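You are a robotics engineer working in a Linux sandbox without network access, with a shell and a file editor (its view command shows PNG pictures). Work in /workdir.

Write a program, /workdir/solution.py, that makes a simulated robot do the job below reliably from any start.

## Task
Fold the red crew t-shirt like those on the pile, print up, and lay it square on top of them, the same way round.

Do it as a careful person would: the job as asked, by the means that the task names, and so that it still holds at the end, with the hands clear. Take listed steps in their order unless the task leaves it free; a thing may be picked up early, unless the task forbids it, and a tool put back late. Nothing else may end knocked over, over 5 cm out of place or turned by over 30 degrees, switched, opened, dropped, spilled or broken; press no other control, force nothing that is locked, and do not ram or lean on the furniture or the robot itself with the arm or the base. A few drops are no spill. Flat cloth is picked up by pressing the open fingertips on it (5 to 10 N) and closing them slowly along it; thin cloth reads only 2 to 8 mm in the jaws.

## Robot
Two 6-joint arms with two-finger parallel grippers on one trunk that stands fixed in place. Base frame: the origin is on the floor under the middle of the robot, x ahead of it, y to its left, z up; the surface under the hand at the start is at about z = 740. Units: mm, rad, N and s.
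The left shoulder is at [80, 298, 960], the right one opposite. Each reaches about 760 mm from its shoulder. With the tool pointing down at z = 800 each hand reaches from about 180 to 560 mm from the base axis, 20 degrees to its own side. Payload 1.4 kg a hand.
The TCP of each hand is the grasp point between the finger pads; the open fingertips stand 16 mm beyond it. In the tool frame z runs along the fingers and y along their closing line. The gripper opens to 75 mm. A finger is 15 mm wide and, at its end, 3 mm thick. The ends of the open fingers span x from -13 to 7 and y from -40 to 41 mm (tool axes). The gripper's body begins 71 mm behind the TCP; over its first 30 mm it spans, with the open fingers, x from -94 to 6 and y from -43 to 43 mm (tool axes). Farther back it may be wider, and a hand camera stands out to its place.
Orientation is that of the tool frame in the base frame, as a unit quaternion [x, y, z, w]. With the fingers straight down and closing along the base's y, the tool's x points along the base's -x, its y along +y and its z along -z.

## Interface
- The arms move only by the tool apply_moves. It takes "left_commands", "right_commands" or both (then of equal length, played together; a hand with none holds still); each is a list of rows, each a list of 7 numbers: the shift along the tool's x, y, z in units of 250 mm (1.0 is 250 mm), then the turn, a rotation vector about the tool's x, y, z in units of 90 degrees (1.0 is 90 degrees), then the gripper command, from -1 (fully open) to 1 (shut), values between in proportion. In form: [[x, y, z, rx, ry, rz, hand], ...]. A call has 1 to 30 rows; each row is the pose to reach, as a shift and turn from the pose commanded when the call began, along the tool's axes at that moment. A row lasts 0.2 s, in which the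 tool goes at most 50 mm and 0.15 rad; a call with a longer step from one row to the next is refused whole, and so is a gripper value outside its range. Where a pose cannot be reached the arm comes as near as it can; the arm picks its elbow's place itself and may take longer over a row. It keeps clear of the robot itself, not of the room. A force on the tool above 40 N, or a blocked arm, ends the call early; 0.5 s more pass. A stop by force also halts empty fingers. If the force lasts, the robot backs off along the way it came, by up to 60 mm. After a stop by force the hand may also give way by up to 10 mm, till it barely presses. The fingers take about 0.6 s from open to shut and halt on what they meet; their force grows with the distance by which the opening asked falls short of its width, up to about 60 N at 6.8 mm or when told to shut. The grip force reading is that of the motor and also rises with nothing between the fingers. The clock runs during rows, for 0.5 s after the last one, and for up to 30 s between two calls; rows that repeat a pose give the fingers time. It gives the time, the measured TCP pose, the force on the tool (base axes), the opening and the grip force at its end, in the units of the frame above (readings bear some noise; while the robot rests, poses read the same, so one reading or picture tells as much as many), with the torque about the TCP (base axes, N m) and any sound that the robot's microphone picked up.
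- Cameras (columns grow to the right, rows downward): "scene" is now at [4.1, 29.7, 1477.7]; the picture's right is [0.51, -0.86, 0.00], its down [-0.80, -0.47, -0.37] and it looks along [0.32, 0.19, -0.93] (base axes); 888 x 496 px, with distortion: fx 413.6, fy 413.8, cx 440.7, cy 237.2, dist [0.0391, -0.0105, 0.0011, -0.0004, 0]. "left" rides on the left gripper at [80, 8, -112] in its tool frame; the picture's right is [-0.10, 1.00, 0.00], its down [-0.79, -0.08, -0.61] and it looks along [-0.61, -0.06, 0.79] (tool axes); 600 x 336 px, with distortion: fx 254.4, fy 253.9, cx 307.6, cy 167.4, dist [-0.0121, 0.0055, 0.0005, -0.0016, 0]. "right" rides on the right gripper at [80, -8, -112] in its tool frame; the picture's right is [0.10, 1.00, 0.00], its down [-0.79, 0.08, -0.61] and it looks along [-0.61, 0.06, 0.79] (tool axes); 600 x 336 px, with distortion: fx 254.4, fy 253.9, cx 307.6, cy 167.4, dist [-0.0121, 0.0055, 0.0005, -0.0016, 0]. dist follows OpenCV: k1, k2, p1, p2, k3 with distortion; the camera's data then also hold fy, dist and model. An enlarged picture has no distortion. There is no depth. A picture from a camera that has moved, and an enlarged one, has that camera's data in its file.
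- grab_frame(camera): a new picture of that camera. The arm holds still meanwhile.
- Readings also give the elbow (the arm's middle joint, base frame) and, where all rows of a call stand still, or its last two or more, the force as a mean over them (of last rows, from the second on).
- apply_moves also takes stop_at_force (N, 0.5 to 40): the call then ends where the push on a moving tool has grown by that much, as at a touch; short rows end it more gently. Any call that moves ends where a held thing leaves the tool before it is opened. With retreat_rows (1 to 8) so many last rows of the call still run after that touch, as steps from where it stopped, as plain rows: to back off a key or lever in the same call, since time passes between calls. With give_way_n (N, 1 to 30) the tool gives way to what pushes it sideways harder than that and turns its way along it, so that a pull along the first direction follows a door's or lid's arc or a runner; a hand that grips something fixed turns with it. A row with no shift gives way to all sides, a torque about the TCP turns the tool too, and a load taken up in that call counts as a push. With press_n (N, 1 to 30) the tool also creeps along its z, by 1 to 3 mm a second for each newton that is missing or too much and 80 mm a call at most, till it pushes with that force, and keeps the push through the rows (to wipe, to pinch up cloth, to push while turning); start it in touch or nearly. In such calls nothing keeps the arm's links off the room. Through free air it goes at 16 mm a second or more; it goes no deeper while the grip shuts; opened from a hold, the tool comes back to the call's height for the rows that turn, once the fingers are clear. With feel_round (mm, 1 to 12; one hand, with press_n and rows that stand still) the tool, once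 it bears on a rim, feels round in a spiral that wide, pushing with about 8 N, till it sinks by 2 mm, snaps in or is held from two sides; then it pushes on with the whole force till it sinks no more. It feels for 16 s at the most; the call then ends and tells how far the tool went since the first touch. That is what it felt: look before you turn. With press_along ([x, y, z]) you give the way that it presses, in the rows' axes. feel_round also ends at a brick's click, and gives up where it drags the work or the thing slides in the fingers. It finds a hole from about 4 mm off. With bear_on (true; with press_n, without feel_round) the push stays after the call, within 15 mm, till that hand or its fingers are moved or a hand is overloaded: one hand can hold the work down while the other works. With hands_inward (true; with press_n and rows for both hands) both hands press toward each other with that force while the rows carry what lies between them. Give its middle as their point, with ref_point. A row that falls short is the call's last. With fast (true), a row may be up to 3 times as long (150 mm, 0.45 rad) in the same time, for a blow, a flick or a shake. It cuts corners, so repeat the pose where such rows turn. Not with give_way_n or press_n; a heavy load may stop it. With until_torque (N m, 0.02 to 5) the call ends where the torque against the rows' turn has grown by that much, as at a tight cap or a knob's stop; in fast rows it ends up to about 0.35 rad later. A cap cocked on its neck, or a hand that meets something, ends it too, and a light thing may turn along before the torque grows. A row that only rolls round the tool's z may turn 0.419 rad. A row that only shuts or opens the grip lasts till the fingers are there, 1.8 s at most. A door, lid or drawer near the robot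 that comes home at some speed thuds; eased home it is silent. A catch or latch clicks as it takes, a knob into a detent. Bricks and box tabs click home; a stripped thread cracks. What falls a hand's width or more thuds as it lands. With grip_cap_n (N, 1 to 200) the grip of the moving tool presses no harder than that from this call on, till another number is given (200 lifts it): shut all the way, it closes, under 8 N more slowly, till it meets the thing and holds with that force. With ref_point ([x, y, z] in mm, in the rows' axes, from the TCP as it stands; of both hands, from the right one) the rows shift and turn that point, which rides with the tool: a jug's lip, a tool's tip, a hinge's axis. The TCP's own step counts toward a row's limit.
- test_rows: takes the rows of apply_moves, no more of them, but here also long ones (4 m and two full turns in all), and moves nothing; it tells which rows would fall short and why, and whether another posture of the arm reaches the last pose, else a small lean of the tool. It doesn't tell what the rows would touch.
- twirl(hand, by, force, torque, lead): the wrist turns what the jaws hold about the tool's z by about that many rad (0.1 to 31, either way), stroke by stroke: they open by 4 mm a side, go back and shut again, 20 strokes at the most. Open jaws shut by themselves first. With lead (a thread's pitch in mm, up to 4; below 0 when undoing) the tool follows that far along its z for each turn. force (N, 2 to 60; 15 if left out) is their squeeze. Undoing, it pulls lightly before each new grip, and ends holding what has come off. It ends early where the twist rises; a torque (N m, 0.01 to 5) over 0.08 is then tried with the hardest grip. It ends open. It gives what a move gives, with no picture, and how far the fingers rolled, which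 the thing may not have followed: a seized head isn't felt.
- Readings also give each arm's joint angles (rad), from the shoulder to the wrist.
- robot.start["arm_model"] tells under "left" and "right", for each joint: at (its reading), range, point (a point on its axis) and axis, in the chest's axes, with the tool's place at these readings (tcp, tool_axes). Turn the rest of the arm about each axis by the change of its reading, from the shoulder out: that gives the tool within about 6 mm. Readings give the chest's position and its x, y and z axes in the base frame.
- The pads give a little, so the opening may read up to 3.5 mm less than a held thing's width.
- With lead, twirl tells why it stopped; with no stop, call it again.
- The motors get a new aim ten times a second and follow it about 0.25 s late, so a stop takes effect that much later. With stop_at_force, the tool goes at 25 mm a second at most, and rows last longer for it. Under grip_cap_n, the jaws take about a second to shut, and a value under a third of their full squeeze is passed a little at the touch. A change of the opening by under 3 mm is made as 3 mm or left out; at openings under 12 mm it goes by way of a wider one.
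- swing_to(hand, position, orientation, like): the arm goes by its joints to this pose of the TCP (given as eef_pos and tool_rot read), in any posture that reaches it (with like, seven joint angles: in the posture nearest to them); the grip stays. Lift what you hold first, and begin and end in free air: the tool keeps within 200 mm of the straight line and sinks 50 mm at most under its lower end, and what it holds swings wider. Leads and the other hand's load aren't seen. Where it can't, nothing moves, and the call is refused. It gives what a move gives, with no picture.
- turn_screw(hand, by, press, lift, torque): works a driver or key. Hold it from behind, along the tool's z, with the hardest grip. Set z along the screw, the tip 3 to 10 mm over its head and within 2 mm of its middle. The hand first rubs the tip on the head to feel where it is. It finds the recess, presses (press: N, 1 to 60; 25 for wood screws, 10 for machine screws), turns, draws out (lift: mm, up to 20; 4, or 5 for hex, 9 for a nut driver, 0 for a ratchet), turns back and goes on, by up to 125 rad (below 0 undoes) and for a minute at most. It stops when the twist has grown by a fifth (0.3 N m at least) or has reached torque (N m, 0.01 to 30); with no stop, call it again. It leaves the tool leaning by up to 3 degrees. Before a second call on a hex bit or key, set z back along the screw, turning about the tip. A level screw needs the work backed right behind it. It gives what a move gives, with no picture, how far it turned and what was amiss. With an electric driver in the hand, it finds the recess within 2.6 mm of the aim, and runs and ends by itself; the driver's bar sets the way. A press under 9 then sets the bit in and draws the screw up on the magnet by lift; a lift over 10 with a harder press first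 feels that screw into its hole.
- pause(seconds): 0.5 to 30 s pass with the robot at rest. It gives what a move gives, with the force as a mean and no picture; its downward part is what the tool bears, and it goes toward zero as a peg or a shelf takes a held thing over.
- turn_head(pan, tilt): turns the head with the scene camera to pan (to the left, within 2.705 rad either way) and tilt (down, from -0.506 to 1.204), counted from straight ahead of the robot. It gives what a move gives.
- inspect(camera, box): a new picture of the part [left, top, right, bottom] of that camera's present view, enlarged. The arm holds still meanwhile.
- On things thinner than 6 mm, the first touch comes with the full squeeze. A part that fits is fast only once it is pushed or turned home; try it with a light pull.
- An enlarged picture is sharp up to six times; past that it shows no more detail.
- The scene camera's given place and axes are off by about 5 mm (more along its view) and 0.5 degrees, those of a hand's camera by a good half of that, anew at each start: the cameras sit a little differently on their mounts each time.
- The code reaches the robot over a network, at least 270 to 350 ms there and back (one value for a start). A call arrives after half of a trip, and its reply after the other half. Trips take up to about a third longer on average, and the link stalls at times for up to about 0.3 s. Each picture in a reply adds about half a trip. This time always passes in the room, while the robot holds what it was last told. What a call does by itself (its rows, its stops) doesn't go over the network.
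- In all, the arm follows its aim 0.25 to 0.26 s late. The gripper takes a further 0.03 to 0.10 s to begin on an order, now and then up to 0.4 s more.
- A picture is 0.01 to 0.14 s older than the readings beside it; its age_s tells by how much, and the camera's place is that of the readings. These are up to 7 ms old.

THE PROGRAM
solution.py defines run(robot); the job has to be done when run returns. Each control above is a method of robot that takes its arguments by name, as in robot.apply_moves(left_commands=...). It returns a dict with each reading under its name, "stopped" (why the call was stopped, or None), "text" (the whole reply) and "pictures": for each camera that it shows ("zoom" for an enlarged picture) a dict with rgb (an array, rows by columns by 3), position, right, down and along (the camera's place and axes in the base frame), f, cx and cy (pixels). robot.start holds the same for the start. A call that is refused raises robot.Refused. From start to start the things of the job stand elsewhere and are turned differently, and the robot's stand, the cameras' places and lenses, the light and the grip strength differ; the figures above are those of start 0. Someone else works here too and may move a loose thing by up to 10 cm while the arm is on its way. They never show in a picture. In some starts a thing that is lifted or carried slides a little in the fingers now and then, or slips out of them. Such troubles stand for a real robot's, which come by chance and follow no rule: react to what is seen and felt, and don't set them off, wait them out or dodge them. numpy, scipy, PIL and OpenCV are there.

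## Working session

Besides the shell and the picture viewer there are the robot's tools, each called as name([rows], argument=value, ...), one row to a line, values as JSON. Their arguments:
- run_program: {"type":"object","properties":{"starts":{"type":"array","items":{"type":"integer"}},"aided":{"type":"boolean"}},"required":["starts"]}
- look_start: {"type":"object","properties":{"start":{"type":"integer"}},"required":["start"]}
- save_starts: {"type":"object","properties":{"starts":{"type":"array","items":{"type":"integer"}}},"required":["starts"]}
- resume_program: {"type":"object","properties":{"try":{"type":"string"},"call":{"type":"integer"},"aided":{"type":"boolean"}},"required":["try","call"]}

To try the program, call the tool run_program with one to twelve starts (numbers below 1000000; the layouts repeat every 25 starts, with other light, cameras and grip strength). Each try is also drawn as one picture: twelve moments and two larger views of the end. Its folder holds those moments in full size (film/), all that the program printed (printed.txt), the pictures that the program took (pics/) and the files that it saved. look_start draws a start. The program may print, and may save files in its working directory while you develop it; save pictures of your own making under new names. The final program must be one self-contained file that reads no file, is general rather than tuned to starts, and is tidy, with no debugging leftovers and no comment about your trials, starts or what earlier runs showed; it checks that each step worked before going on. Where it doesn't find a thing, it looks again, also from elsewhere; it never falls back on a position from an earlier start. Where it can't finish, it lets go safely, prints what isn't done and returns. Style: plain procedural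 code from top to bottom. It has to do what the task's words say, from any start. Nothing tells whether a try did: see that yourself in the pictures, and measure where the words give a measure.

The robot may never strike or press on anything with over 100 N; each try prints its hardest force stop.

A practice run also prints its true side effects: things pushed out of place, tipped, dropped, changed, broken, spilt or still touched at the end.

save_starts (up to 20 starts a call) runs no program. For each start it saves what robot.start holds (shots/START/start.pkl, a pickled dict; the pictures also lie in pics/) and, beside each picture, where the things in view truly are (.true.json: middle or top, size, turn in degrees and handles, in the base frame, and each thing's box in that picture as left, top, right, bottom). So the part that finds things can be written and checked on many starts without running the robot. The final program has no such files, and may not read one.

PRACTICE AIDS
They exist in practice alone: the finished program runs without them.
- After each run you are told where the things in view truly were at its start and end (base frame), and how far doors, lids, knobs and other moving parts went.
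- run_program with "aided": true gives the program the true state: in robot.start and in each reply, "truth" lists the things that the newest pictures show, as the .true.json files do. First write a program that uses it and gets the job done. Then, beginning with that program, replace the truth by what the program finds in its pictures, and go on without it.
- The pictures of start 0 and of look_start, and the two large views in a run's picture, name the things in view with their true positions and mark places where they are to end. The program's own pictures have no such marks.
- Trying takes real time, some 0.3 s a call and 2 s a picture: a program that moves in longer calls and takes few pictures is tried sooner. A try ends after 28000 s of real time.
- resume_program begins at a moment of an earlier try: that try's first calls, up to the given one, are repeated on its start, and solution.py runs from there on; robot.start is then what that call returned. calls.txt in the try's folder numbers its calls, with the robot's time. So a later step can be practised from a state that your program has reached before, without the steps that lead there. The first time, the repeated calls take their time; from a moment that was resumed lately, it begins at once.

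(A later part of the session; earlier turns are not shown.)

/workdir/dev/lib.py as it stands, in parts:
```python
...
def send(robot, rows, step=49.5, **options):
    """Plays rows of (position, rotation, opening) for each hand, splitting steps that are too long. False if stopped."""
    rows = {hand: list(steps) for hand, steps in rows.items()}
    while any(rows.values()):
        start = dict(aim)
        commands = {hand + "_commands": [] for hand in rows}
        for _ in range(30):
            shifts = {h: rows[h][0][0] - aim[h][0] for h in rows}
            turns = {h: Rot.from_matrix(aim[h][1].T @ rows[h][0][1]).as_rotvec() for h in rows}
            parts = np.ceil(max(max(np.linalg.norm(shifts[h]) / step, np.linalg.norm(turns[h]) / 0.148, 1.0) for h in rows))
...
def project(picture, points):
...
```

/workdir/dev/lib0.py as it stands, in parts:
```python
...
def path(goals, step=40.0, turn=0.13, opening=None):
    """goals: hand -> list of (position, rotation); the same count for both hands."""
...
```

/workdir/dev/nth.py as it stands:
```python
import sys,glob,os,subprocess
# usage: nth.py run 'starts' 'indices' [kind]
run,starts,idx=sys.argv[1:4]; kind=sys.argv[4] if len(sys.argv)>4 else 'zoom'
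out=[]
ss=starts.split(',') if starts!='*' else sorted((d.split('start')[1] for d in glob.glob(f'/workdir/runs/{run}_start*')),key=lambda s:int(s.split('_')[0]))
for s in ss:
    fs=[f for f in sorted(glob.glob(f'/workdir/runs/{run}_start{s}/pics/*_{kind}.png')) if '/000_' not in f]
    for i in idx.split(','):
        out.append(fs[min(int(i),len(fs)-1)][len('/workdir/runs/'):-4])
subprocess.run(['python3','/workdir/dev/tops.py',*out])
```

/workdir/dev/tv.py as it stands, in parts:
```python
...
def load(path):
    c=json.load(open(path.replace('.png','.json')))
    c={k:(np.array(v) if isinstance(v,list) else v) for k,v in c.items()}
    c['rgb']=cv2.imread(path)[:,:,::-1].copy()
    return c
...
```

```bash
cd /workdir; R=1.4 C=4 python3 dev/fin.py 011 0,7,9,12,13,15,16,17,18,19 -4; for s in 9 10 12 14 18 19; do echo == $s; grep -E "rumple|lengths|NOTE" runs/011_start$s/log.txt | cut -c1-150; done
```

```text
== 9
rumple [636.37 167.03] 0 creases 13448.0 shoulders 78.0 neck 97.0 seams 189.0
lengths [285. 302. 309.] unevenness 4.48
NOTE spread True
rumple [494.97  79.18] -5 creases 328.0 shoulders 160.0 neck 190.0 seams 234.0
lengths [265. 282. 292.] unevenness 0.35
NOTE halve
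rumple [448.19 217.34] -7 creases 1508.0 shoulders 148.0 neck 176.0 seams 248.0
lengths [180. 191. 189.] unevenness 0.95
NOTE halve
rumple [424.8  218.92] -7 creases 1164.0 shoulders 156.0 neck 186.0 seams 247.0
lengths [165. 178. 176.] unevenness 0.55
NOTE slid [1. 9.] 2
rumple [424.98 219.05] -6 creases 1168.0 shoulders 154.0 neck 185.0 seams 248.0
lengths [166. 178. 175.] unevenness 0.65
NOTE check [-4. -6.] -8 [ 164. -257.  139. -146.]
NOTE slid [ 1. -6.] -6
== 10
rumple [601.61 142.91] -1 creases 18820.0 shoulders 79.0 neck 96.0 seams 188.0
lengths [285. 303. 309.] unevenness 6.27
NOTE spread True
rumple [493.91 123.78] -5 creases 232.0 shoulders 164.0 neck 195.0 seams 237.0
lengths [273. 289. 298.] unevenness 0.15
NOTE halve
rumple [432.35 227.56] -4 creases 4652.0 shoulders 168.0 neck 192.0 seams 246.0
lengths [169. 164. 160.] unevenness 1.55
NOTE halve
rumple [419.86 217.43] -4 creases 5772.0 shoulders 165.0 neck 189.0 seams 244.0
lengths [167. 170. 165.] unevenness 1.92
NOTE halve
rumple [419.09 217.08] -5 creases 3808.0 shoulders 167.0 neck 198.0 seams 245.0
lengths [156. 164. 163.] unevenness 1.27
NOTE slid [-4. 10.] 1
rumple [419.14 217.07] -5 creases 4016.0 shoulders 168.0 neck 198.0 seams 246.0
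lengths [157. 164. 163.] unevenness 1.34
NOTE halve
rumple [415.69 220.37] -5 creases 3520.0 shoulders 172.0 neck 201.0 seams 244.0
lengths [158. 162. 163.] unevenness 1.17
NOTE halve
rumple [419.15 215.99] -5 creases 2508.0 shoulders 170.0 neck 202.0 seams 240.0
lengths [157. 161. 164.] unevenness 0.84
NOTE slid [0. 0.] 0
== 12
rumple [580.12 125.88] 2 creases 13300.0 shoulders 77.0 neck 95.0 seams 187.0
lengths [285. 306. 309.] unevenness 4.55
NOTE spread True
rumple [478.39  48.61] -5 creases 528.0 shoulders 164.0 neck 192.0 seams 231.0
lengths [260. 275. 285.] unevenness 0.41
NOTE halve
rumple [440.   210.98] -6 creases 1084.0 shoulders 154.0 neck 186.0 seams 238.0
lengths [194. 189. 178.] unevenness 0.65
NOTE halve
rumple [433.55 217.92] -6 creases 1788.0 shoulders 153.0 neck 182.0 seams 232.0
lengths [189. 182. 172.] unevenness 0.7
NOTE halve
rumple [420.84 221.42] -3 creases 1576.0 shoulders 167.0 neck 196.0 seams 242.0
lengths [179. 170. 161.] unevenness 0.53
NOTE slid [ 5. -4.] 5
rumple [420.78 221.32] -3 creases 1664.0 shoulders 168.0 neck 197.0 seams 240.0
lengths [178. 170. 162.] unevenness 0.55
NOTE check [-11.   1.] 2 [ 183. -197.  144. -141.]
NOTE slid [-2. -2.] 1
== 14
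rumple [592.15 149.02] 0 creases 16288.0 shoulders 76.0 neck 92.0 seams 187.0
lengths [285. 304. 309.] unevenness 5.43
NOTE spread True
rumple [498.04 118.12] -2 creases 8.0 shoulders 162.0 neck 189.0 seams 240.0
lengths [301. 300. 302.] unevenness 0.27
NOTE halve
rumple [435.98 220.16] -7 creases 6648.0 shoulders 175.0 neck 184.0 seams 209.0
lengths [153. 163. 165.] unevenness 2.22
NOTE halve
rumple [402.66 233.64] -8 creases 7436.0 shoulders 190.0 neck 206.0 seams 185.0
lengths [132. 146. 157.] unevenness 2.5
NOTE halve
rumple [396.37 198.96] -6 creases 3232.0 shoulders 197.0 neck 222.0 seams 81.0
lengths [122. 139. 151.] unevenness 7.23
NOTE halve
rumple [385.85 167.72] -3 creases 10812.0 shoulders 196.0 neck 220.0 seams 45.0
lengths [100. 136. 140.] unevenness 8.86
NOTE halve
rumple [393.55 169.64] -7 creases 13844.0 shoulders 193.0 neck 219.0 seams 47.0
lengths [100. 138. 144.] unevenness 8.77
NOTE halve
rumple [392.17 190.6 ] -4 creases 16308.0 shoulders 196.0 neck 217.0 seams 0.0
lengths [100. 130. 135.] unevenness 10.91
NOTE halve
NOTE spread False
== 18
rumple [559.    29.73] 5 creases 14048.0 shoulders 70.0 neck 93.0 seams 185.0
lengths [284. 306. 307.] unevenness 4.85
NOTE spread True
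rumple [478.87  44.42] -4 creases 864.0 shoulders 160.0 neck 186.0 seams 237.0
lengths [264. 274. 270.] unevenness 0.41
NOTE halve
rumple [445.95 224.17] -5 creases 1472.0 shoulders 148.0 neck 173.0 seams 234.0
lengths [184. 179. 167.] unevenness 1.0
NOTE halve
rumple [427.85 215.08] -4 creases 560.0 shoulders 161.0 neck 184.0 seams 240.0
lengths [169. 167. 153.] unevenness 0.5
NOTE slid [ 13. -15.] -1
rumple [428.1  214.92] -4 creases 460.0 shoulders 160.0 neck 183.0 seams 240.0
lengths [170. 168. 153.] unevenness 0.55
NOTE halve
rumple [417.17 220.8 ] -4 creases 1656.0 shoulders 175.0 neck 201.0 seams 239.0
lengths [164. 159. 144.] unevenness 0.55
NOTE halve
rumple [419. 230.] -2 creases 2188.0 shoulders 175.0 neck 202.0 seams 239.0
lengths [168. 161. 145.] unevenness 0.73
NOTE halve
rumple [425.16 221.68] -3 creases 2036.0 shoulders 176.0 neck 199.0 seams 243.0
lengths [172. 163. 151.] unevenness 0.68
NOTE check [-11.   4.] 5 [ 181. -196.  143. -147.]
NOTE slid [-2. -7.] 4
== 19
rumple [563.52  32.25] 9 creases 12580.0 shoulders 67.0 neck 92.0 seams 187.0
lengths [284. 304. 100.] unevenness 5.0
NOTE spread True
rumple [468.15  51.86] -3 creases 260.0 shoulders 164.0 neck 191.0 seams 242.0
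lengths [266. 272. 270.] unevenness 0.18
NOTE halve
rumple [440.59 217.44] -4 creases 0.0 shoulders 168.0 neck 190.0 seams 239.0
lengths [185. 188. 186.] unevenness 0.23
NOTE halve
rumple [429.01 216.34] -7 creases 0.0 shoulders 174.0 neck 200.0 seams 246.0
lengths [181. 184. 182.] unevenness 0.0
NOTE halve
rumple [444.91 218.84] -3 creases 28.0 shoulders 172.0 neck 200.0 seams 236.0
lengths [192. 189. 186.] unevenness 0.18
NOTE halve
rumple [429.12 216.56] -6 creases 0.0 shoulders 174.0 neck 201.0 seams 239.0
lengths [184. 185. 181.] unevenness 0.05
NOTE slid [-15.  12.] 1
rumple [429.14 216.48] -6 creases 4.0 shoulders 174.0 neck 201.0 seams 239.0
lengths [183. 185. 181.] unevenness 0.05
NOTE halve
rumple [435.4  216.24] -6 creases 36.0 shoulders 172.0 neck 199.0 seams 241.0
lengths [189. 185. 180.] unevenness 0.01
NOTE halve
rumple [434.1  216.99] -5 creases 0.0 shoulders 173.0 neck 197.0 seams 241.0
lengths [189. 186. 180.] unevenness 0.0
NOTE halve
rumple [435.63 216.49] -5 creases 0.0 shoulders 172.0 neck 198.0 seams 241.0
lengths [190. 189. 183.] unevenness 0.0
NOTE halve
rumple [432.98 216.59] -6 creases 8.0 shoulders 173.0 neck 199.0 seams 240.0
lengths [186. 187. 182.] unevenness 0.0
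NOTE halve
rumple [432.7  217.14] -6 creases 0.0 shoulders 174.0 neck 199.0 seams 241.0
lengths [188. 189. 179.] unevenness 0.0
NOTE halve
rumple [432.18 215.63] -7 creases 12.0 shoulders 175.0 neck 201.0 seams 243.0
lengths [185. 187. 184.] unevenness 0.0
NOTE check [ -1. -16.] -4 [ 195. -205.  137. -162.]
NOTE slid [ 16. -24.] -3
```

View /tmp/a.png

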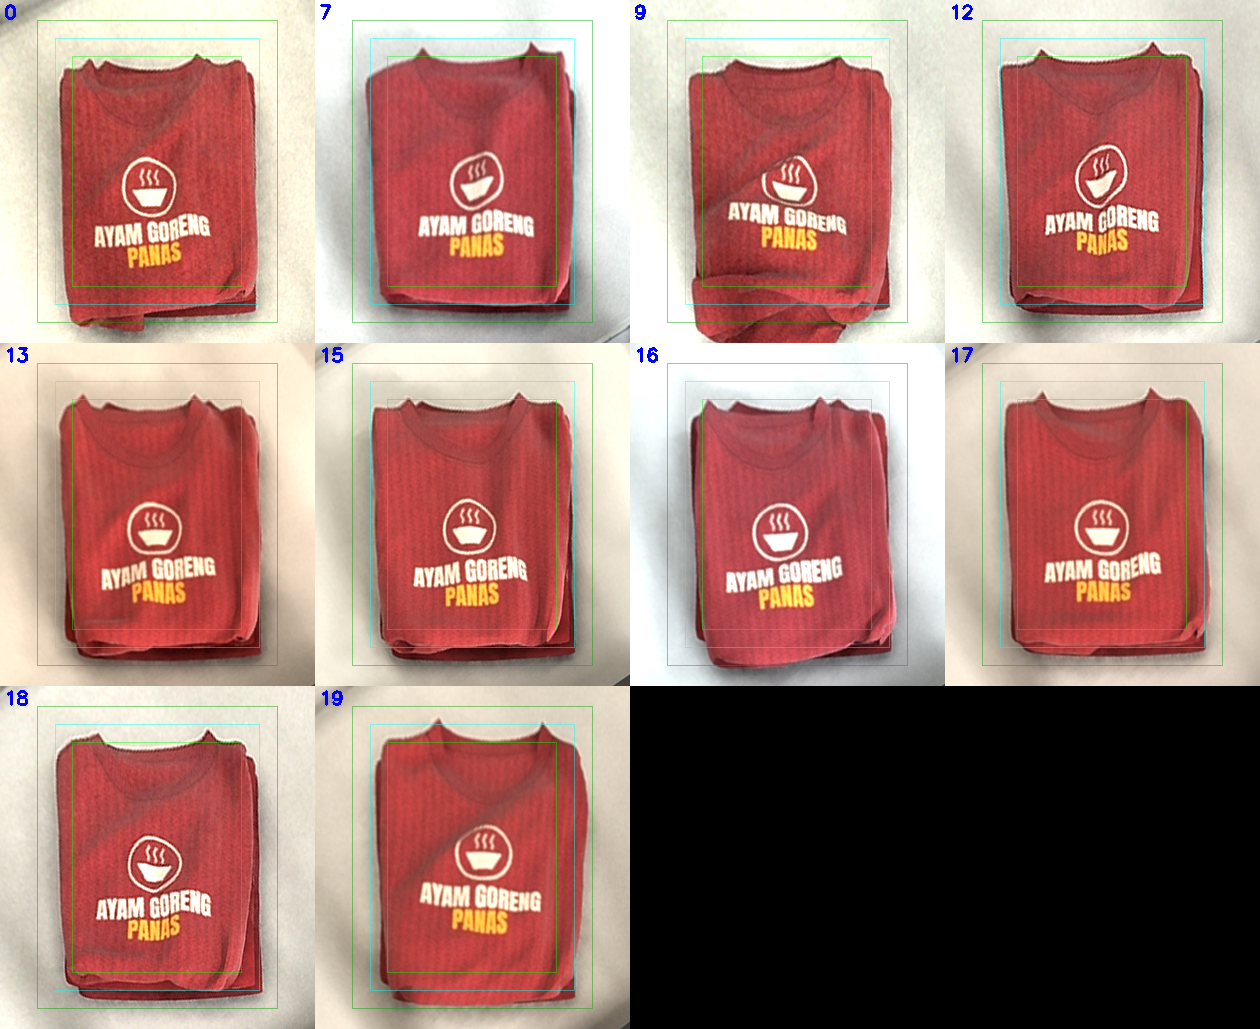

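```bash
cd /workdir; cat dev/tops.py; for s in 0 7 9 10 12 13 14 15 16 17 18 19; do echo == $s; grep -E "released|closed" -A1 runs/011_start$s/log.txt | grep -E "truth|closed" | head -6 | sed -E 's/.*(top_z.*)/   \1/; s/.*closed.* w([0-9.]+) .* w([0-9.]+) .*/ \1 \2/' | paste - - ; done
```

```text
import sys,glob,cv2,numpy as np,os
sys.path.insert(0,'/workdir/dev')
from tv import *
box=[float(v) for v in os.environ.get('B','130,830,-350,500').split(',')]; res=float(os.environ.get('R',1.4)); C=int(os.environ.get('C',3)); Z=float(os.environ.get('Z',744))
fs=[f for p in sys.argv[1:] for f in sorted(glob.glob(f'/workdir/runs/{p}.png'))]
ims=[]
for f in fs:
    c=load(f); im=top(c,Z,*box,res=res,grid=False); r=im[...,2].astype(float); m=r>1.5*im[...,1]+6
    g=170/np.percentile(r[m],80) if m.any() else 1
    im=top(c,Z,*box,res=res,gain=g); cv2.putText(im,f.split('/')[-3][4:]+' '+f.split('/')[-1][:3],(30,30),0,.55,(255,0,0),2); ims.append(im)
while len(ims)%C: ims.append(ims[0]*0)
cv2.imwrite(os.environ.get('O','/tmp/a.png'),np.vstack([np.hstack(ims[i:i+C]) for i in range(0,len(ims),C)]))
== 0
 3.9 3.6	   top_z: 788, own_corners: [[324, 306, 742], [219, -119, 744], [499, -103, 741], [543, 337, 741]], neck: [669, 114, 742]}
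 2.3 2.1	   top_z: 766, own_corners: [[584, 448, 742], [556, -37, 742], [425, -41, 741], [518, 428, 745]], neck: [614, 196, 742]}
 4.4 5.5	   top_z: 818, own_corners: [[611, -282, 781], [629, -327, 781], [584, -190, 788], [499, -308, 780]], neck: [682, -287, 781]}
== 7
 3.9 3.6	   top_z: 775, own_corners: [[354, 318, 742], [404, -159, 742], [518, -166, 741], [542, 285, 741]], neck: [663, 25, 742]}
 2.0 2.2	   top_z: 769, own_corners: [[606, 420, 742], [510, 36, 742], [469, -25, 741], [501, 465, 741]], neck: [607, 200, 742]}
 5.9 5.6	   top_z: 817, own_corners: [[650, -302, 781], [559, -362, 792], [550, -234, 789], [501, -342, 780]], neck: [630, -371, 781]}
== 9
 3.6 3.6	   top_z: 778, own_corners: [[334, 341, 743], [415, -119, 741], [477, -139, 741], [539, 298, 741]], neck: [665, 63, 742]}
 4.6 3.0	   top_z: 776, own_corners: [[311, 492, 761], [526, 103, 742], [424, -28, 741], [468, 461, 741]], neck: [604, 202, 742]}
 5.0 3.6	   top_z: 772, own_corners: [[343, 467, 753], [510, 108, 741], [408, -37, 741], [467, 460, 741]], neck: [588, 197, 742]}
== 10
 3.7 3.1	   top_z: 778, own_corners: [[343, 385, 743], [403, -74, 741], [491, -90, 741], [544, 358, 741]], neck: [666, 107, 742]}
 2.0 2.7	   top_z: 775, own_corners: [[585, 429, 747], [541, -10, 745], [472, -48, 742], [514, 458, 741]], neck: [612, 201, 742]}
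 3.1 3.4	   top_z: 772, own_corners: [[571, 420, 747], [530, -31, 743], [456, -64, 742], [501, 453, 741]], neck: [602, 194, 743]}
== 12
 3.9 4.4	   top_z: 778, own_corners: [[372, 312, 743], [360, -151, 748], [486, -149, 741], [518, 264, 741]], neck: [645, 36, 742]}
 2.9 4.4	   top_z: 777, own_corners: [[563, 324, 745], [352, -3, 752], [426, -24, 741], [464, 442, 741]], neck: [600, 191, 742]}
 3.6 4.7	   top_z: 778, own_corners: [[564, 335, 744], [340, -16, 750], [426, -22, 741], [459, 443, 741]], neck: [592, 202, 742]}
== 13
 3.9 3.1	   top_z: 781, own_corners: [[363, 308, 742], [398, -162, 741], [479, -179, 741], [544, 270, 741]], neck: [662, 29, 742]}
 2.2 2.9	   top_z: 769, own_corners: [[601, 446, 742], [527, 3, 742], [425, -40, 745], [508, 491, 741]], neck: [601, 208, 742]}
 5.5 4.9	   top_z: 823, own_corners: [[605, -347, 781], [537, -414, 785], [549, -265, 789], [447, -343, 780]], neck: [629, -344, 787]}
== 14
 4.0 2.9	   top_z: 788, own_corners: [[357, 300, 742], [205, -118, 742], [515, -106, 741], [535, 342, 741]], neck: [669, 117, 742]}
 1.5 0.0	 1.3 1.6
   top_z: 773, own_corners: [[607, 445, 742], [575, -15, 742], [411, -37, 741], [531, 415, 745]], neck: [609, 161, 753]}	 3.1 3.8
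== 15
 2.9 4.3	   top_z: 794, own_corners: [[352, 236, 741], [207, -180, 744], [509, -146, 741], [523, 281, 741]], neck: [662, 60, 742]}
 0.0 2.2	 2.9 2.2
   top_z: 770, own_corners: [[593, 435, 742], [546, 18, 742], [425, -30, 741], [497, 472, 741]], neck: [599, 210, 745]}	 5.4 5.0
== 16
 3.2 4.0	   top_z: 794, own_corners: [[325, 278, 742], [242, -153, 741], [507, -159, 741], [533, 294, 741]], neck: [664, 56, 742]}
 2.9 1.1	   top_z: 767, own_corners: [[587, 444, 742], [546, -9, 745], [485, -1, 744], [512, 458, 745]], neck: [614, 215, 742]}
 4.3 5.0	   top_z: 823, own_corners: [[548, -344, 781], [537, -388, 781], [536, -238, 789], [431, -337, 780]], neck: [633, -327, 781]}
== 17
 3.1 5.1	   top_z: 797, own_corners: [[291, 229, 742], [208, -178, 746], [506, -167, 741], [525, 280, 741]], neck: [666, 44, 742]}
 1.6 2.1	   top_z: 772, own_corners: [[554, 452, 742], [529, 23, 741], [416, -33, 741], [491, 471, 741]], neck: [608, 197, 742]}
 3.8 5.0	   top_z: 821, own_corners: [[620, -349, 781], [606, -399, 781], [574, -242, 789], [513, -353, 780]], neck: [673, -360, 781]}
== 18
 4.2 3.8	   top_z: 780, own_corners: [[365, 290, 741], [396, -162, 743], [493, -197, 741], [523, 279, 741]], neck: [646, 24, 742]}
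 1.9 3.0	   top_z: 780, own_corners: [[569, 339, 742], [337, -6, 751], [422, -38, 741], [472, 453, 741]], neck: [603, 188, 742]}
 3.0 4.2	   top_z: 780, own_corners: [[577, 339, 742], [337, 6, 749], [421, -38, 741], [471, 431, 741]], neck: [592, 191, 742]}
== 19
 3.6 3.1	   top_z: 788, own_corners: [[333, 281, 741], [253, -162, 742], [488, -169, 741], [517, 287, 741]], neck: [640, 40, 742]}
 3.6 2.9	   top_z: 770, own_corners: [[544, 445, 742], [479, 1, 752], [443, -22, 741], [505, 470, 741]], neck: [614, 199, 742]}
 3.4 4.7	   top_z: 771, own_corners: [[553, 434, 743], [469, -10, 750], [432, -29, 741], [512, 474, 741]], neck: [607, 186, 742]}
```

```bash
cd /workdir; B=130,760,-260,520 R=2 C=4 python3 dev/nth.py 011 9,10,12,14,18,19,0,7 2,4
```

```text
(no output)
```

View /tmp/a.png

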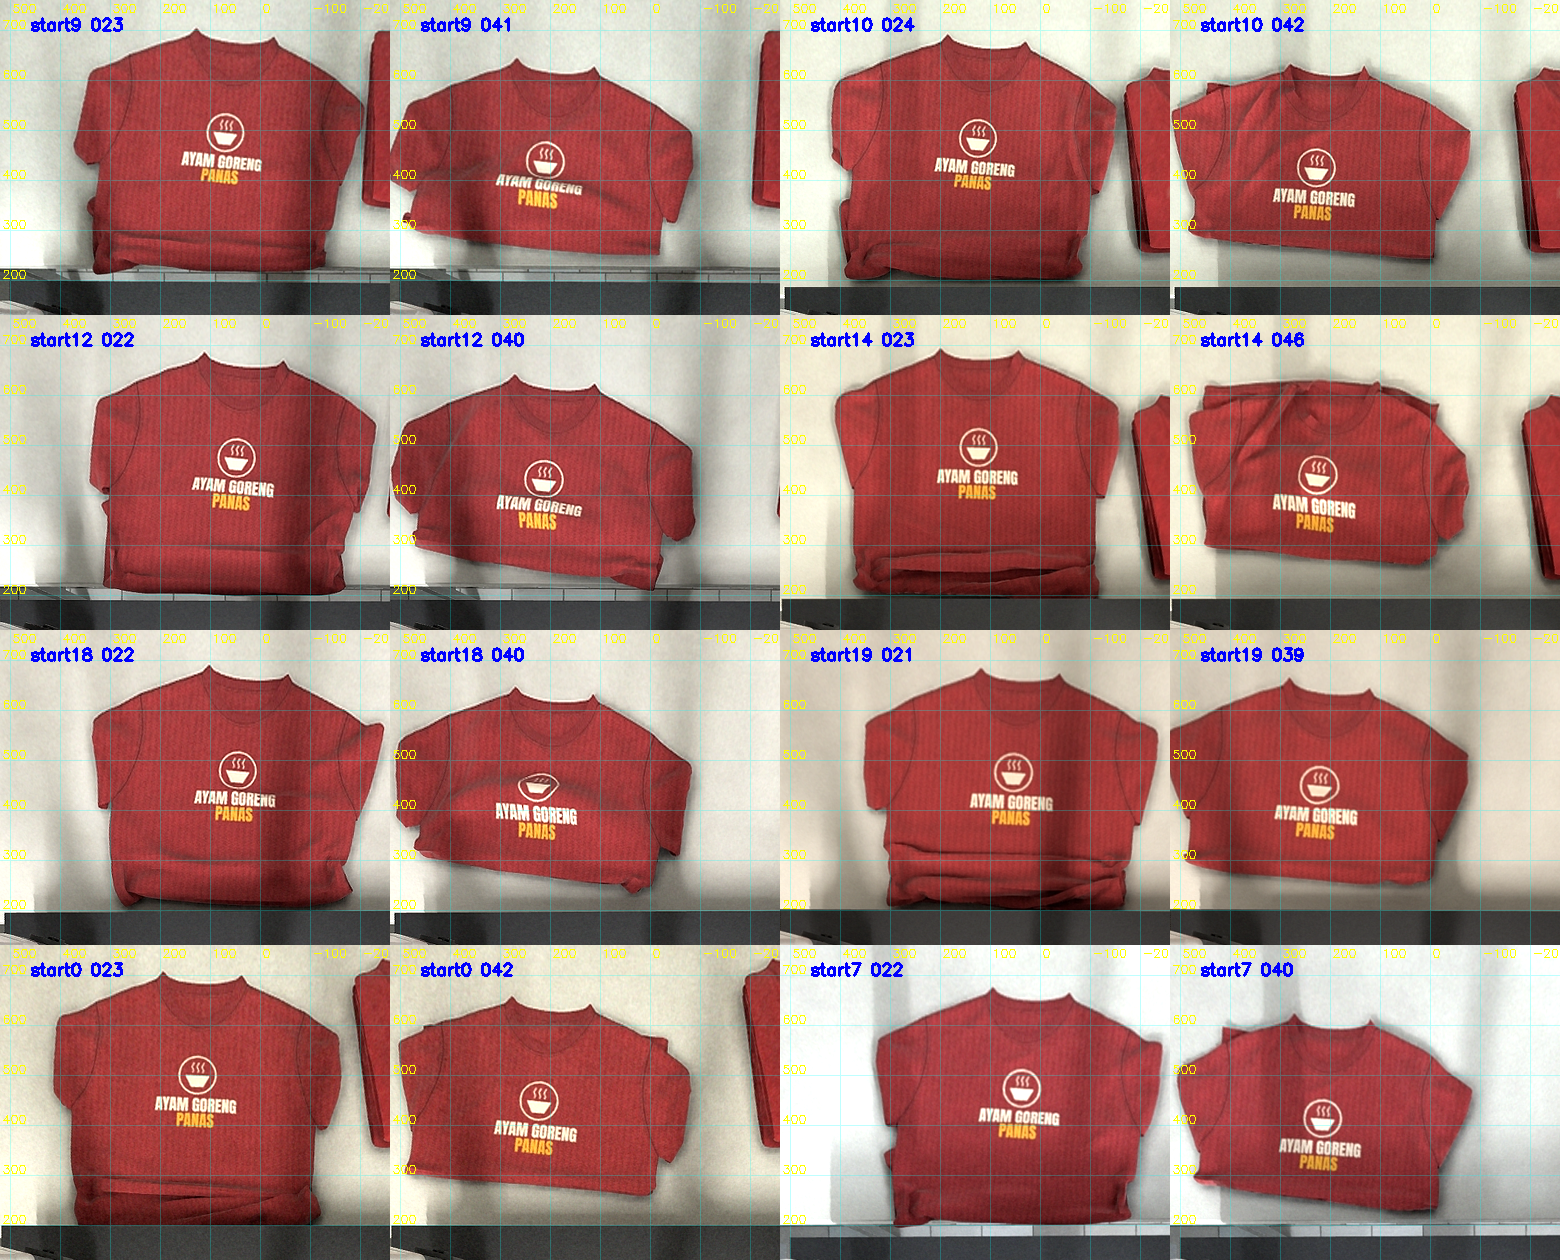

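```bash
cd /workdir; ls -la dev | head -80; B=170,720,-180,440 R=0.8 C=2 Z=750 python3 dev/nth.py 011 14,9 0
```

```text
total 280
drwxr-xr-x 2 agent agent  4096 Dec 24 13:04 .
drwxr-xr-x 8 agent agent  4096 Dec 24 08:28 ..
-rwxr-xr-x 1 agent agent   531 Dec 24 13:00 brief.sh
-rw-r--r-- 1 agent agent  1904 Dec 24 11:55 dbg.py
-rw-r--r-- 1 agent agent  1537 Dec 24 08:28 e1.py
-rw-r--r-- 1 agent agent  3164 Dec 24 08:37 e2.py
-rw-r--r-- 1 agent agent  6725 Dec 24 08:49 e3.py
-rw-r--r-- 1 agent agent  9544 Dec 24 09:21 e4.py
-rw-r--r-- 1 agent agent  9130 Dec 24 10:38 e5.py
-rw-r--r-- 1 agent agent  8103 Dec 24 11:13 e6.py
-rw-r--r-- 1 agent agent  8850 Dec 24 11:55 e7.py
-rw-r--r-- 1 agent agent  2046 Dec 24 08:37 fake.py
-rw-r--r-- 1 agent agent  1734 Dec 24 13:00 fin.py
-rw-r--r-- 1 agent agent 18982 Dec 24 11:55 lib.py
-rw-r--r-- 1 agent agent  7210 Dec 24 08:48 lib0.py
-rw-r--r-- 1 agent agent 15117 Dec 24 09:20 lib3.py
-rw-r--r-- 1 agent agent 16977 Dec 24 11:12 lib5.py
-rw-r--r-- 1 agent agent 16879 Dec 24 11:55 lib6.py
-rw-r--r-- 1 agent agent 18982 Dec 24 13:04 lib7.py
-rw-r--r-- 1 agent agent 35110 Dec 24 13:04 main.py
-rwxr-xr-x 1 agent agent   120 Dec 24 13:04 mk.sh
-rw-r--r-- 1 agent agent   707 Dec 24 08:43 mont.py
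-rw-r--r-- 1 agent agent   595 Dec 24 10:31 nth.py
-rw-r--r-- 1 agent agent  1396 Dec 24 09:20 t4.py
-rw-r--r-- 1 agent agent   734 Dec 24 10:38 t5.py
-rw-r--r-- 1 agent agent   821 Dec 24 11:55 t6.py
-rw-r--r-- 1 agent agent  1243 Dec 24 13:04 t8.py
-rw-r--r-- 1 agent agent  2379 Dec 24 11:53 t_cal.py
-rw-r--r-- 1 agent agent  1067 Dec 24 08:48 t_kin.py
-rw-r--r-- 1 agent agent  2071 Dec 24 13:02 t_panel.py
-rw-r--r-- 1 agent agent   641 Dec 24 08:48 t_vis.py
-rw-r--r-- 1 agent agent   802 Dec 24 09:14 tops.py
-rw-r--r-- 1 agent agent  1539 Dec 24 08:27 tv.py
-rw-r--r-- 1 agent agent   767 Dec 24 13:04 var.py
```

View /tmp/a.png

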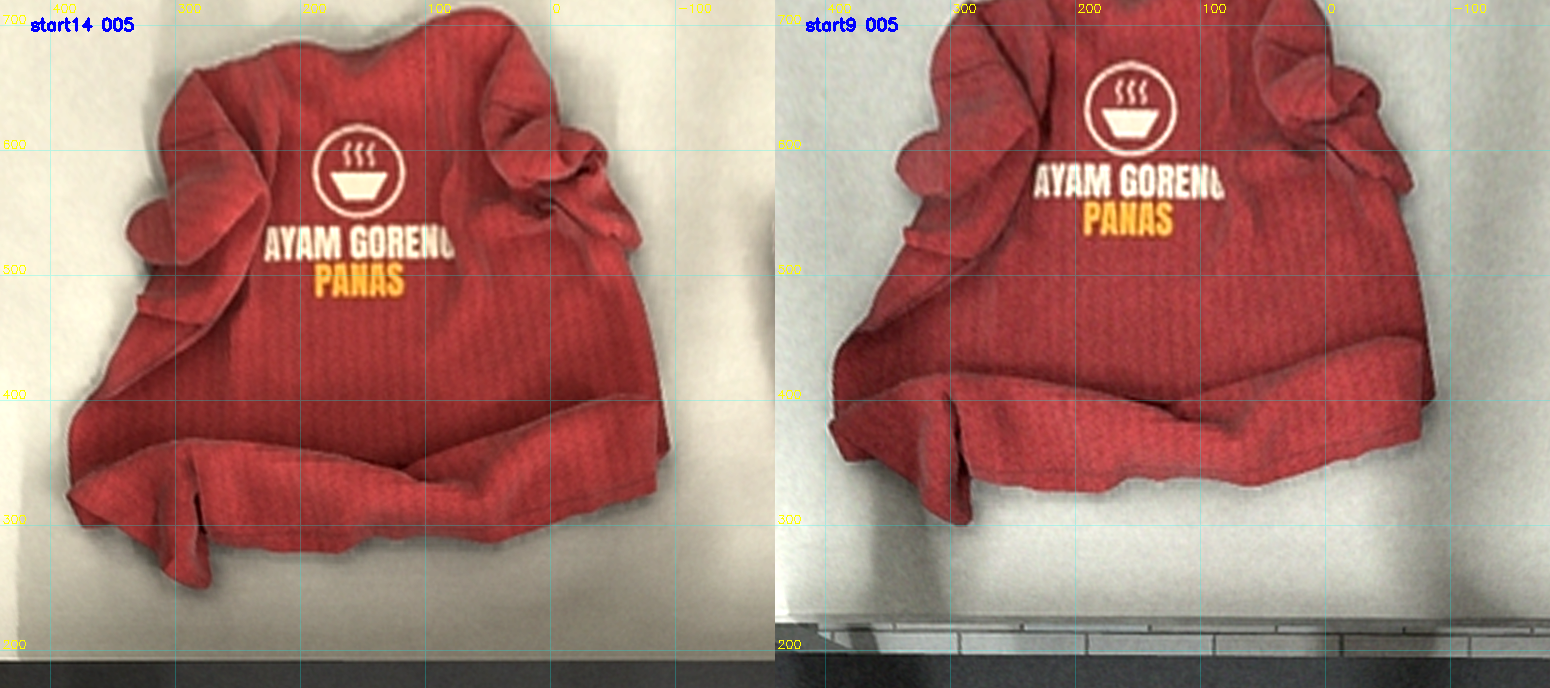

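```bash
cd /workdir; cat > dev/sc.py <<'E'
"""sc.py RUN starts idx : crops of scene snaps round the cloth"""
import sys,glob,cv2,numpy as np,os
run,ss,idx=sys.argv[1:4]; C=int(os.environ.get('C',4)); W=int(os.environ.get('W',400)); ims=[]
sys.path.insert(0,'/workdir/dev')
from tv import load
import lib as S
ctr=np.array([float(v) for v in os.environ.get('P','700,190,960').split(',')]); half=float(os.environ.get('H',380))
for s in ss.split(','):
    fs=[f for f in sorted(glob.glob(f'/workdir/runs/{run}_start{s}/pics/*_scene.png'))]
    for i in idx.split(','):
        f=fs[min(int(i),len(fs)-1)]; c=load(f); uv=S.project(c,ctr); r=half*c['f']/((ctr-c['position'])@c['along'])
        k=W/2/r; M=np.array([[k,0,W/2-k*uv[0]],[0,k,W*.36-k*uv[1]]])
        im=cv2.warpAffine(c['rgb'][:,:,::-1].copy(),M,(W,int(W*.72)),flags=cv2.INTER_CUBIC)
        im=np.clip(255*(im/255.)**0.7,0,255).astype(np.uint8)
        cv2.putText(im,s+' '+f.split('/')[-1][:3],(4,18),0,.6,(255,0,0),2); ims.append(im)
while len(ims)%C: ims.append(ims[0]*0)
cv2.imwrite(os.environ.get('O','/tmp/a.png'),np.vstack([np.hstack(ims[i:i+C]) for i in range(0,len(ims),C)]))
E
python3 dev/sc.py 011 0,7,9,10,12,13,14,15,16,17,18,19 3; P=690,80,1000 O=/tmp/b.png python3 dev/sc.py 011 0,7,9,10,12,13,14,15,16,17,18,19 2
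```

```text
(no output)
```

View /tmp/a.png

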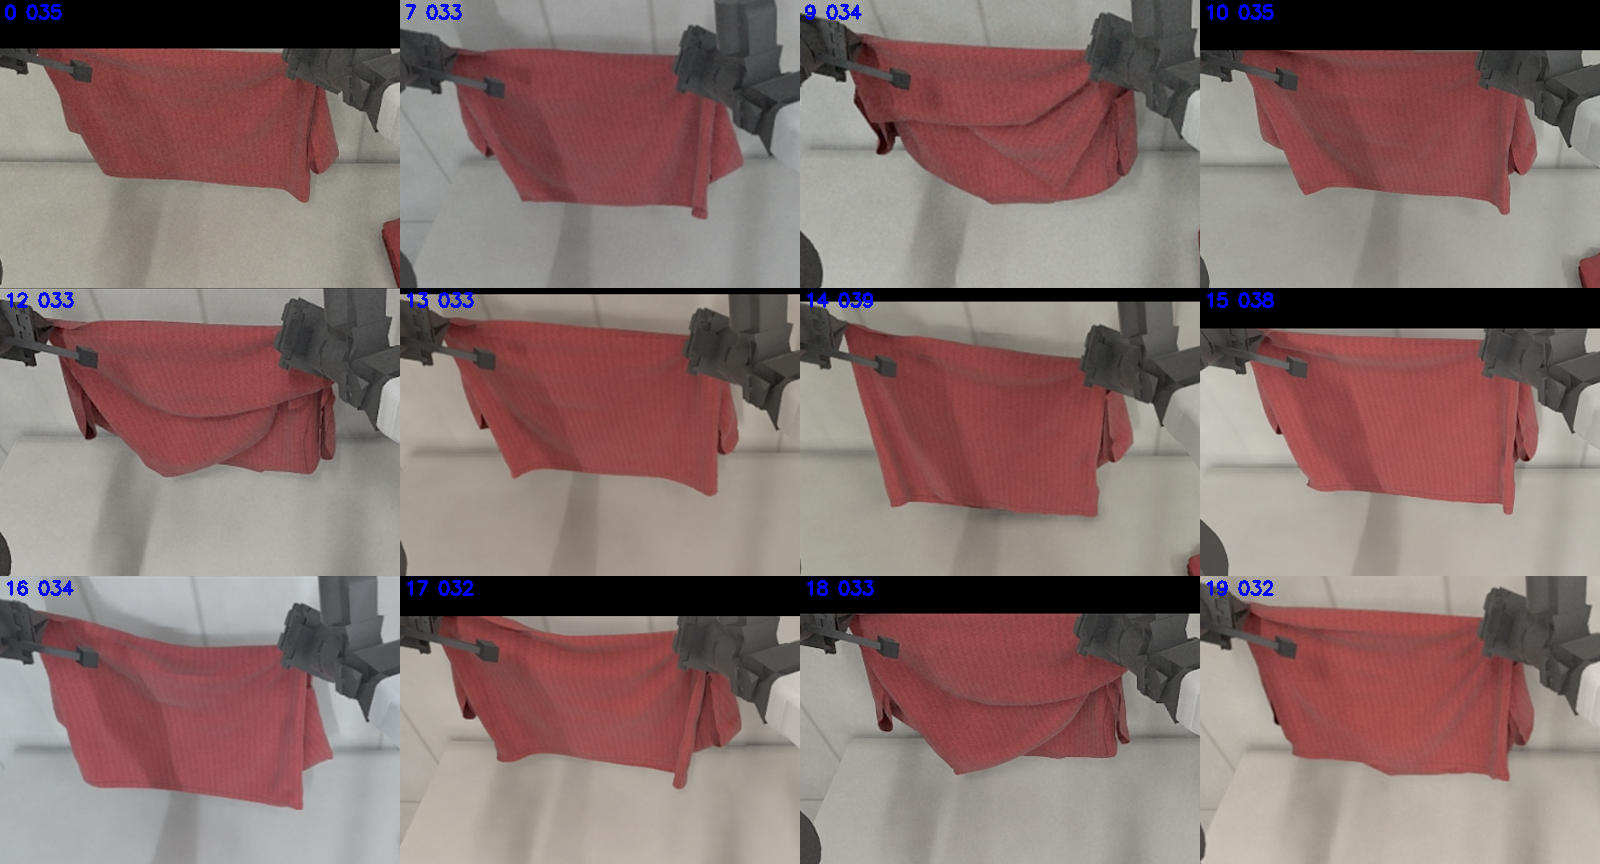

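View /tmp/b.png

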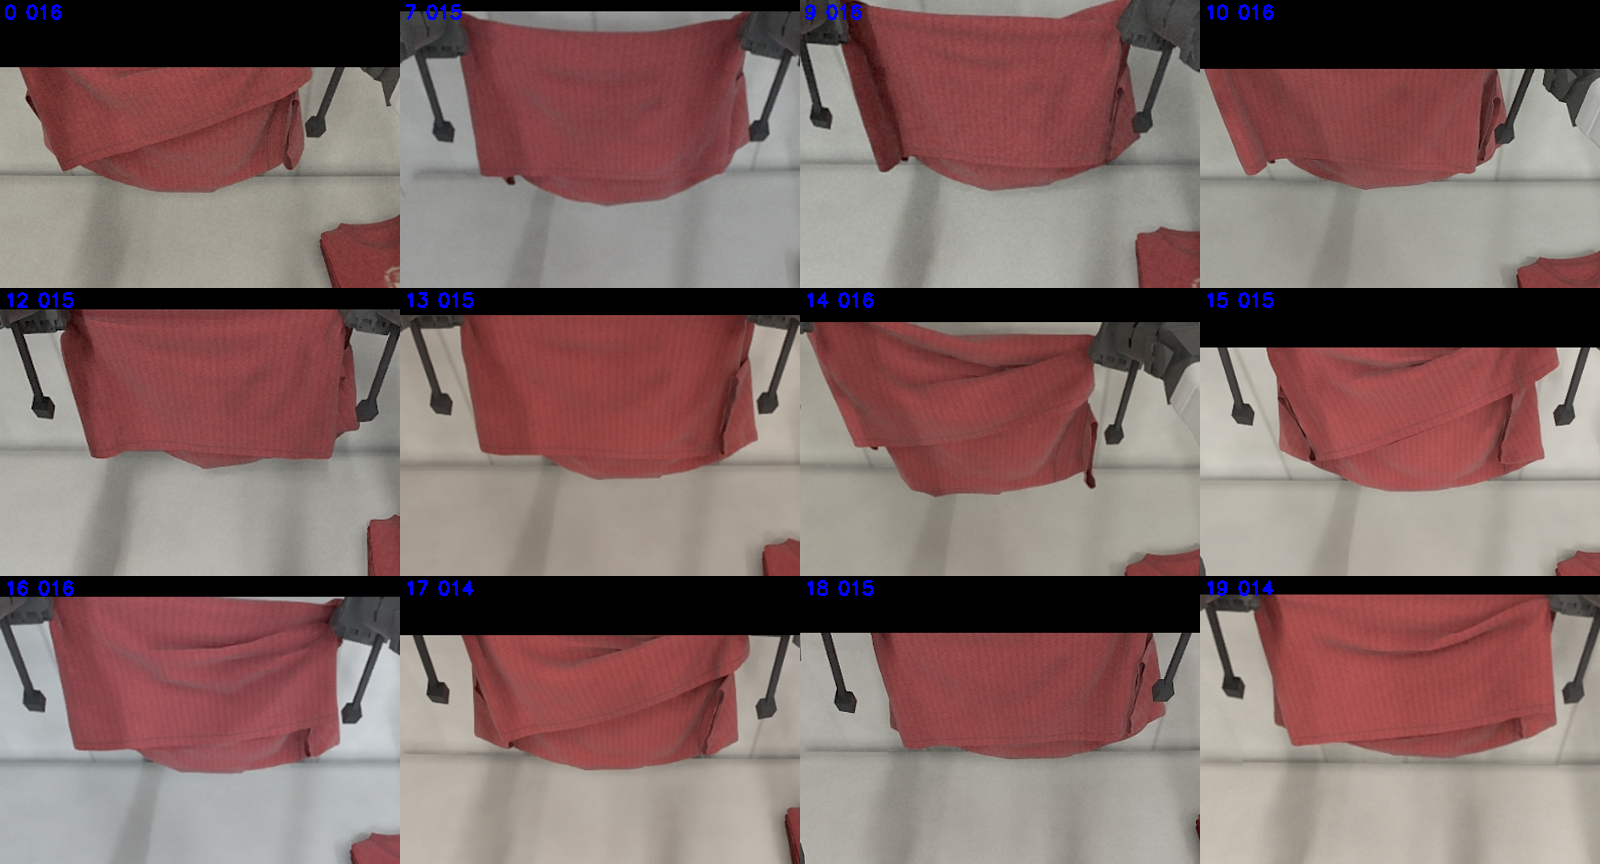

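```bash
cd /workdir; for f in e3 e4 e5; do echo "=== $f"; grep -n -A14 "^VARIANTS" dev/$f.py | cut -c1-200; done; sed -n '/^def run/,$p' dev/e4.py | head -70 | cut -c1-220
```

```text
=== e3
=== e4
=== e5
137:VARIANTS = {
138-    0: dict(st=(200, 155), yaw=90, shake=0, c=0, inset=22, open=40, over=5),
139-    2: dict(st=(200, 160), yaw=0, shake=0, c=1, inset=22, open=40, over=5),
140-    4: dict(st=(185, 155), yaw=90, shake=1, c=2, inset=22, open=40, over=15),
141-    5: dict(st=(190, 160), yaw=0, shake=1, c=2, inset=30, open=50, over=15),
142-    7: dict(st=(168, 155), yaw=90, shake=1, c=1, inset=30, open=50, over=5),
143-    9: dict(st=(177, 177), yaw=90, shake=1, c=2, inset=22, open=40, over=5, first=1),
144-    11: dict(st=(177, 177), yaw=90, shake=0, c=1, inset=30, open=32, over=15, first=1),
145-    13: dict(st=(200, 150), yaw=90, shake=1, c=2, inset=30, open=32, over=5),
146-    1: dict(gyr=170, phis=(-15, -30)),
147-    3: dict(gyr=170, phis=(-45, -60)),
148-    8: dict(gyr=130, phis=(-75, -90)),
149-    18: dict(gyr=210, phis=()),
150-}
151-
def run(robot):
    note(robot.start)
    for h in HANDS:
        aim[h], grip[h] = measured(h), 75.0
    v = int(round(robot.start['pictures']['scene']['f'] * 10))
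    P['v'] = v % 3
    P['high'] = (85, 115)[v % 2]
    say(P)
    park(robot)
    robot.turn_head(pan=0.0, tilt=1.0)
    now['head'] = robot.grab_frame(camera='scene')['pictures']['scene']
    try:
        picture = photo(robot)
        pile = find_pile(picture)
        lay_face_down(robot, pile, *find_shirt(picture, pile))
        shirt = find_shirt(photo(robot), pile)[0]
        neck, down, _ = find_collar(shirt, np.array([1.0, 0.0]))
        fold_in(robot, shirt, neck, down, {h: 180 for h in HANDS})
        shirt = find_shirt(photo(robot), pile)[0]
        fold_in(robot, shirt, neck, down, {h: min(410, 620 - neck[0]) for h in HANDS})
        shirt = find_shirt(photo(robot), pile)[0]
        half_fold(robot, pile, shirt, neck, down)
        onto_pile(robot, pile, *find_shirt(photo(robot), pile))
        photo(robot)
    except Exception as e:
        import traceback; say(traceback.format_exc()); print(repr(e))
```

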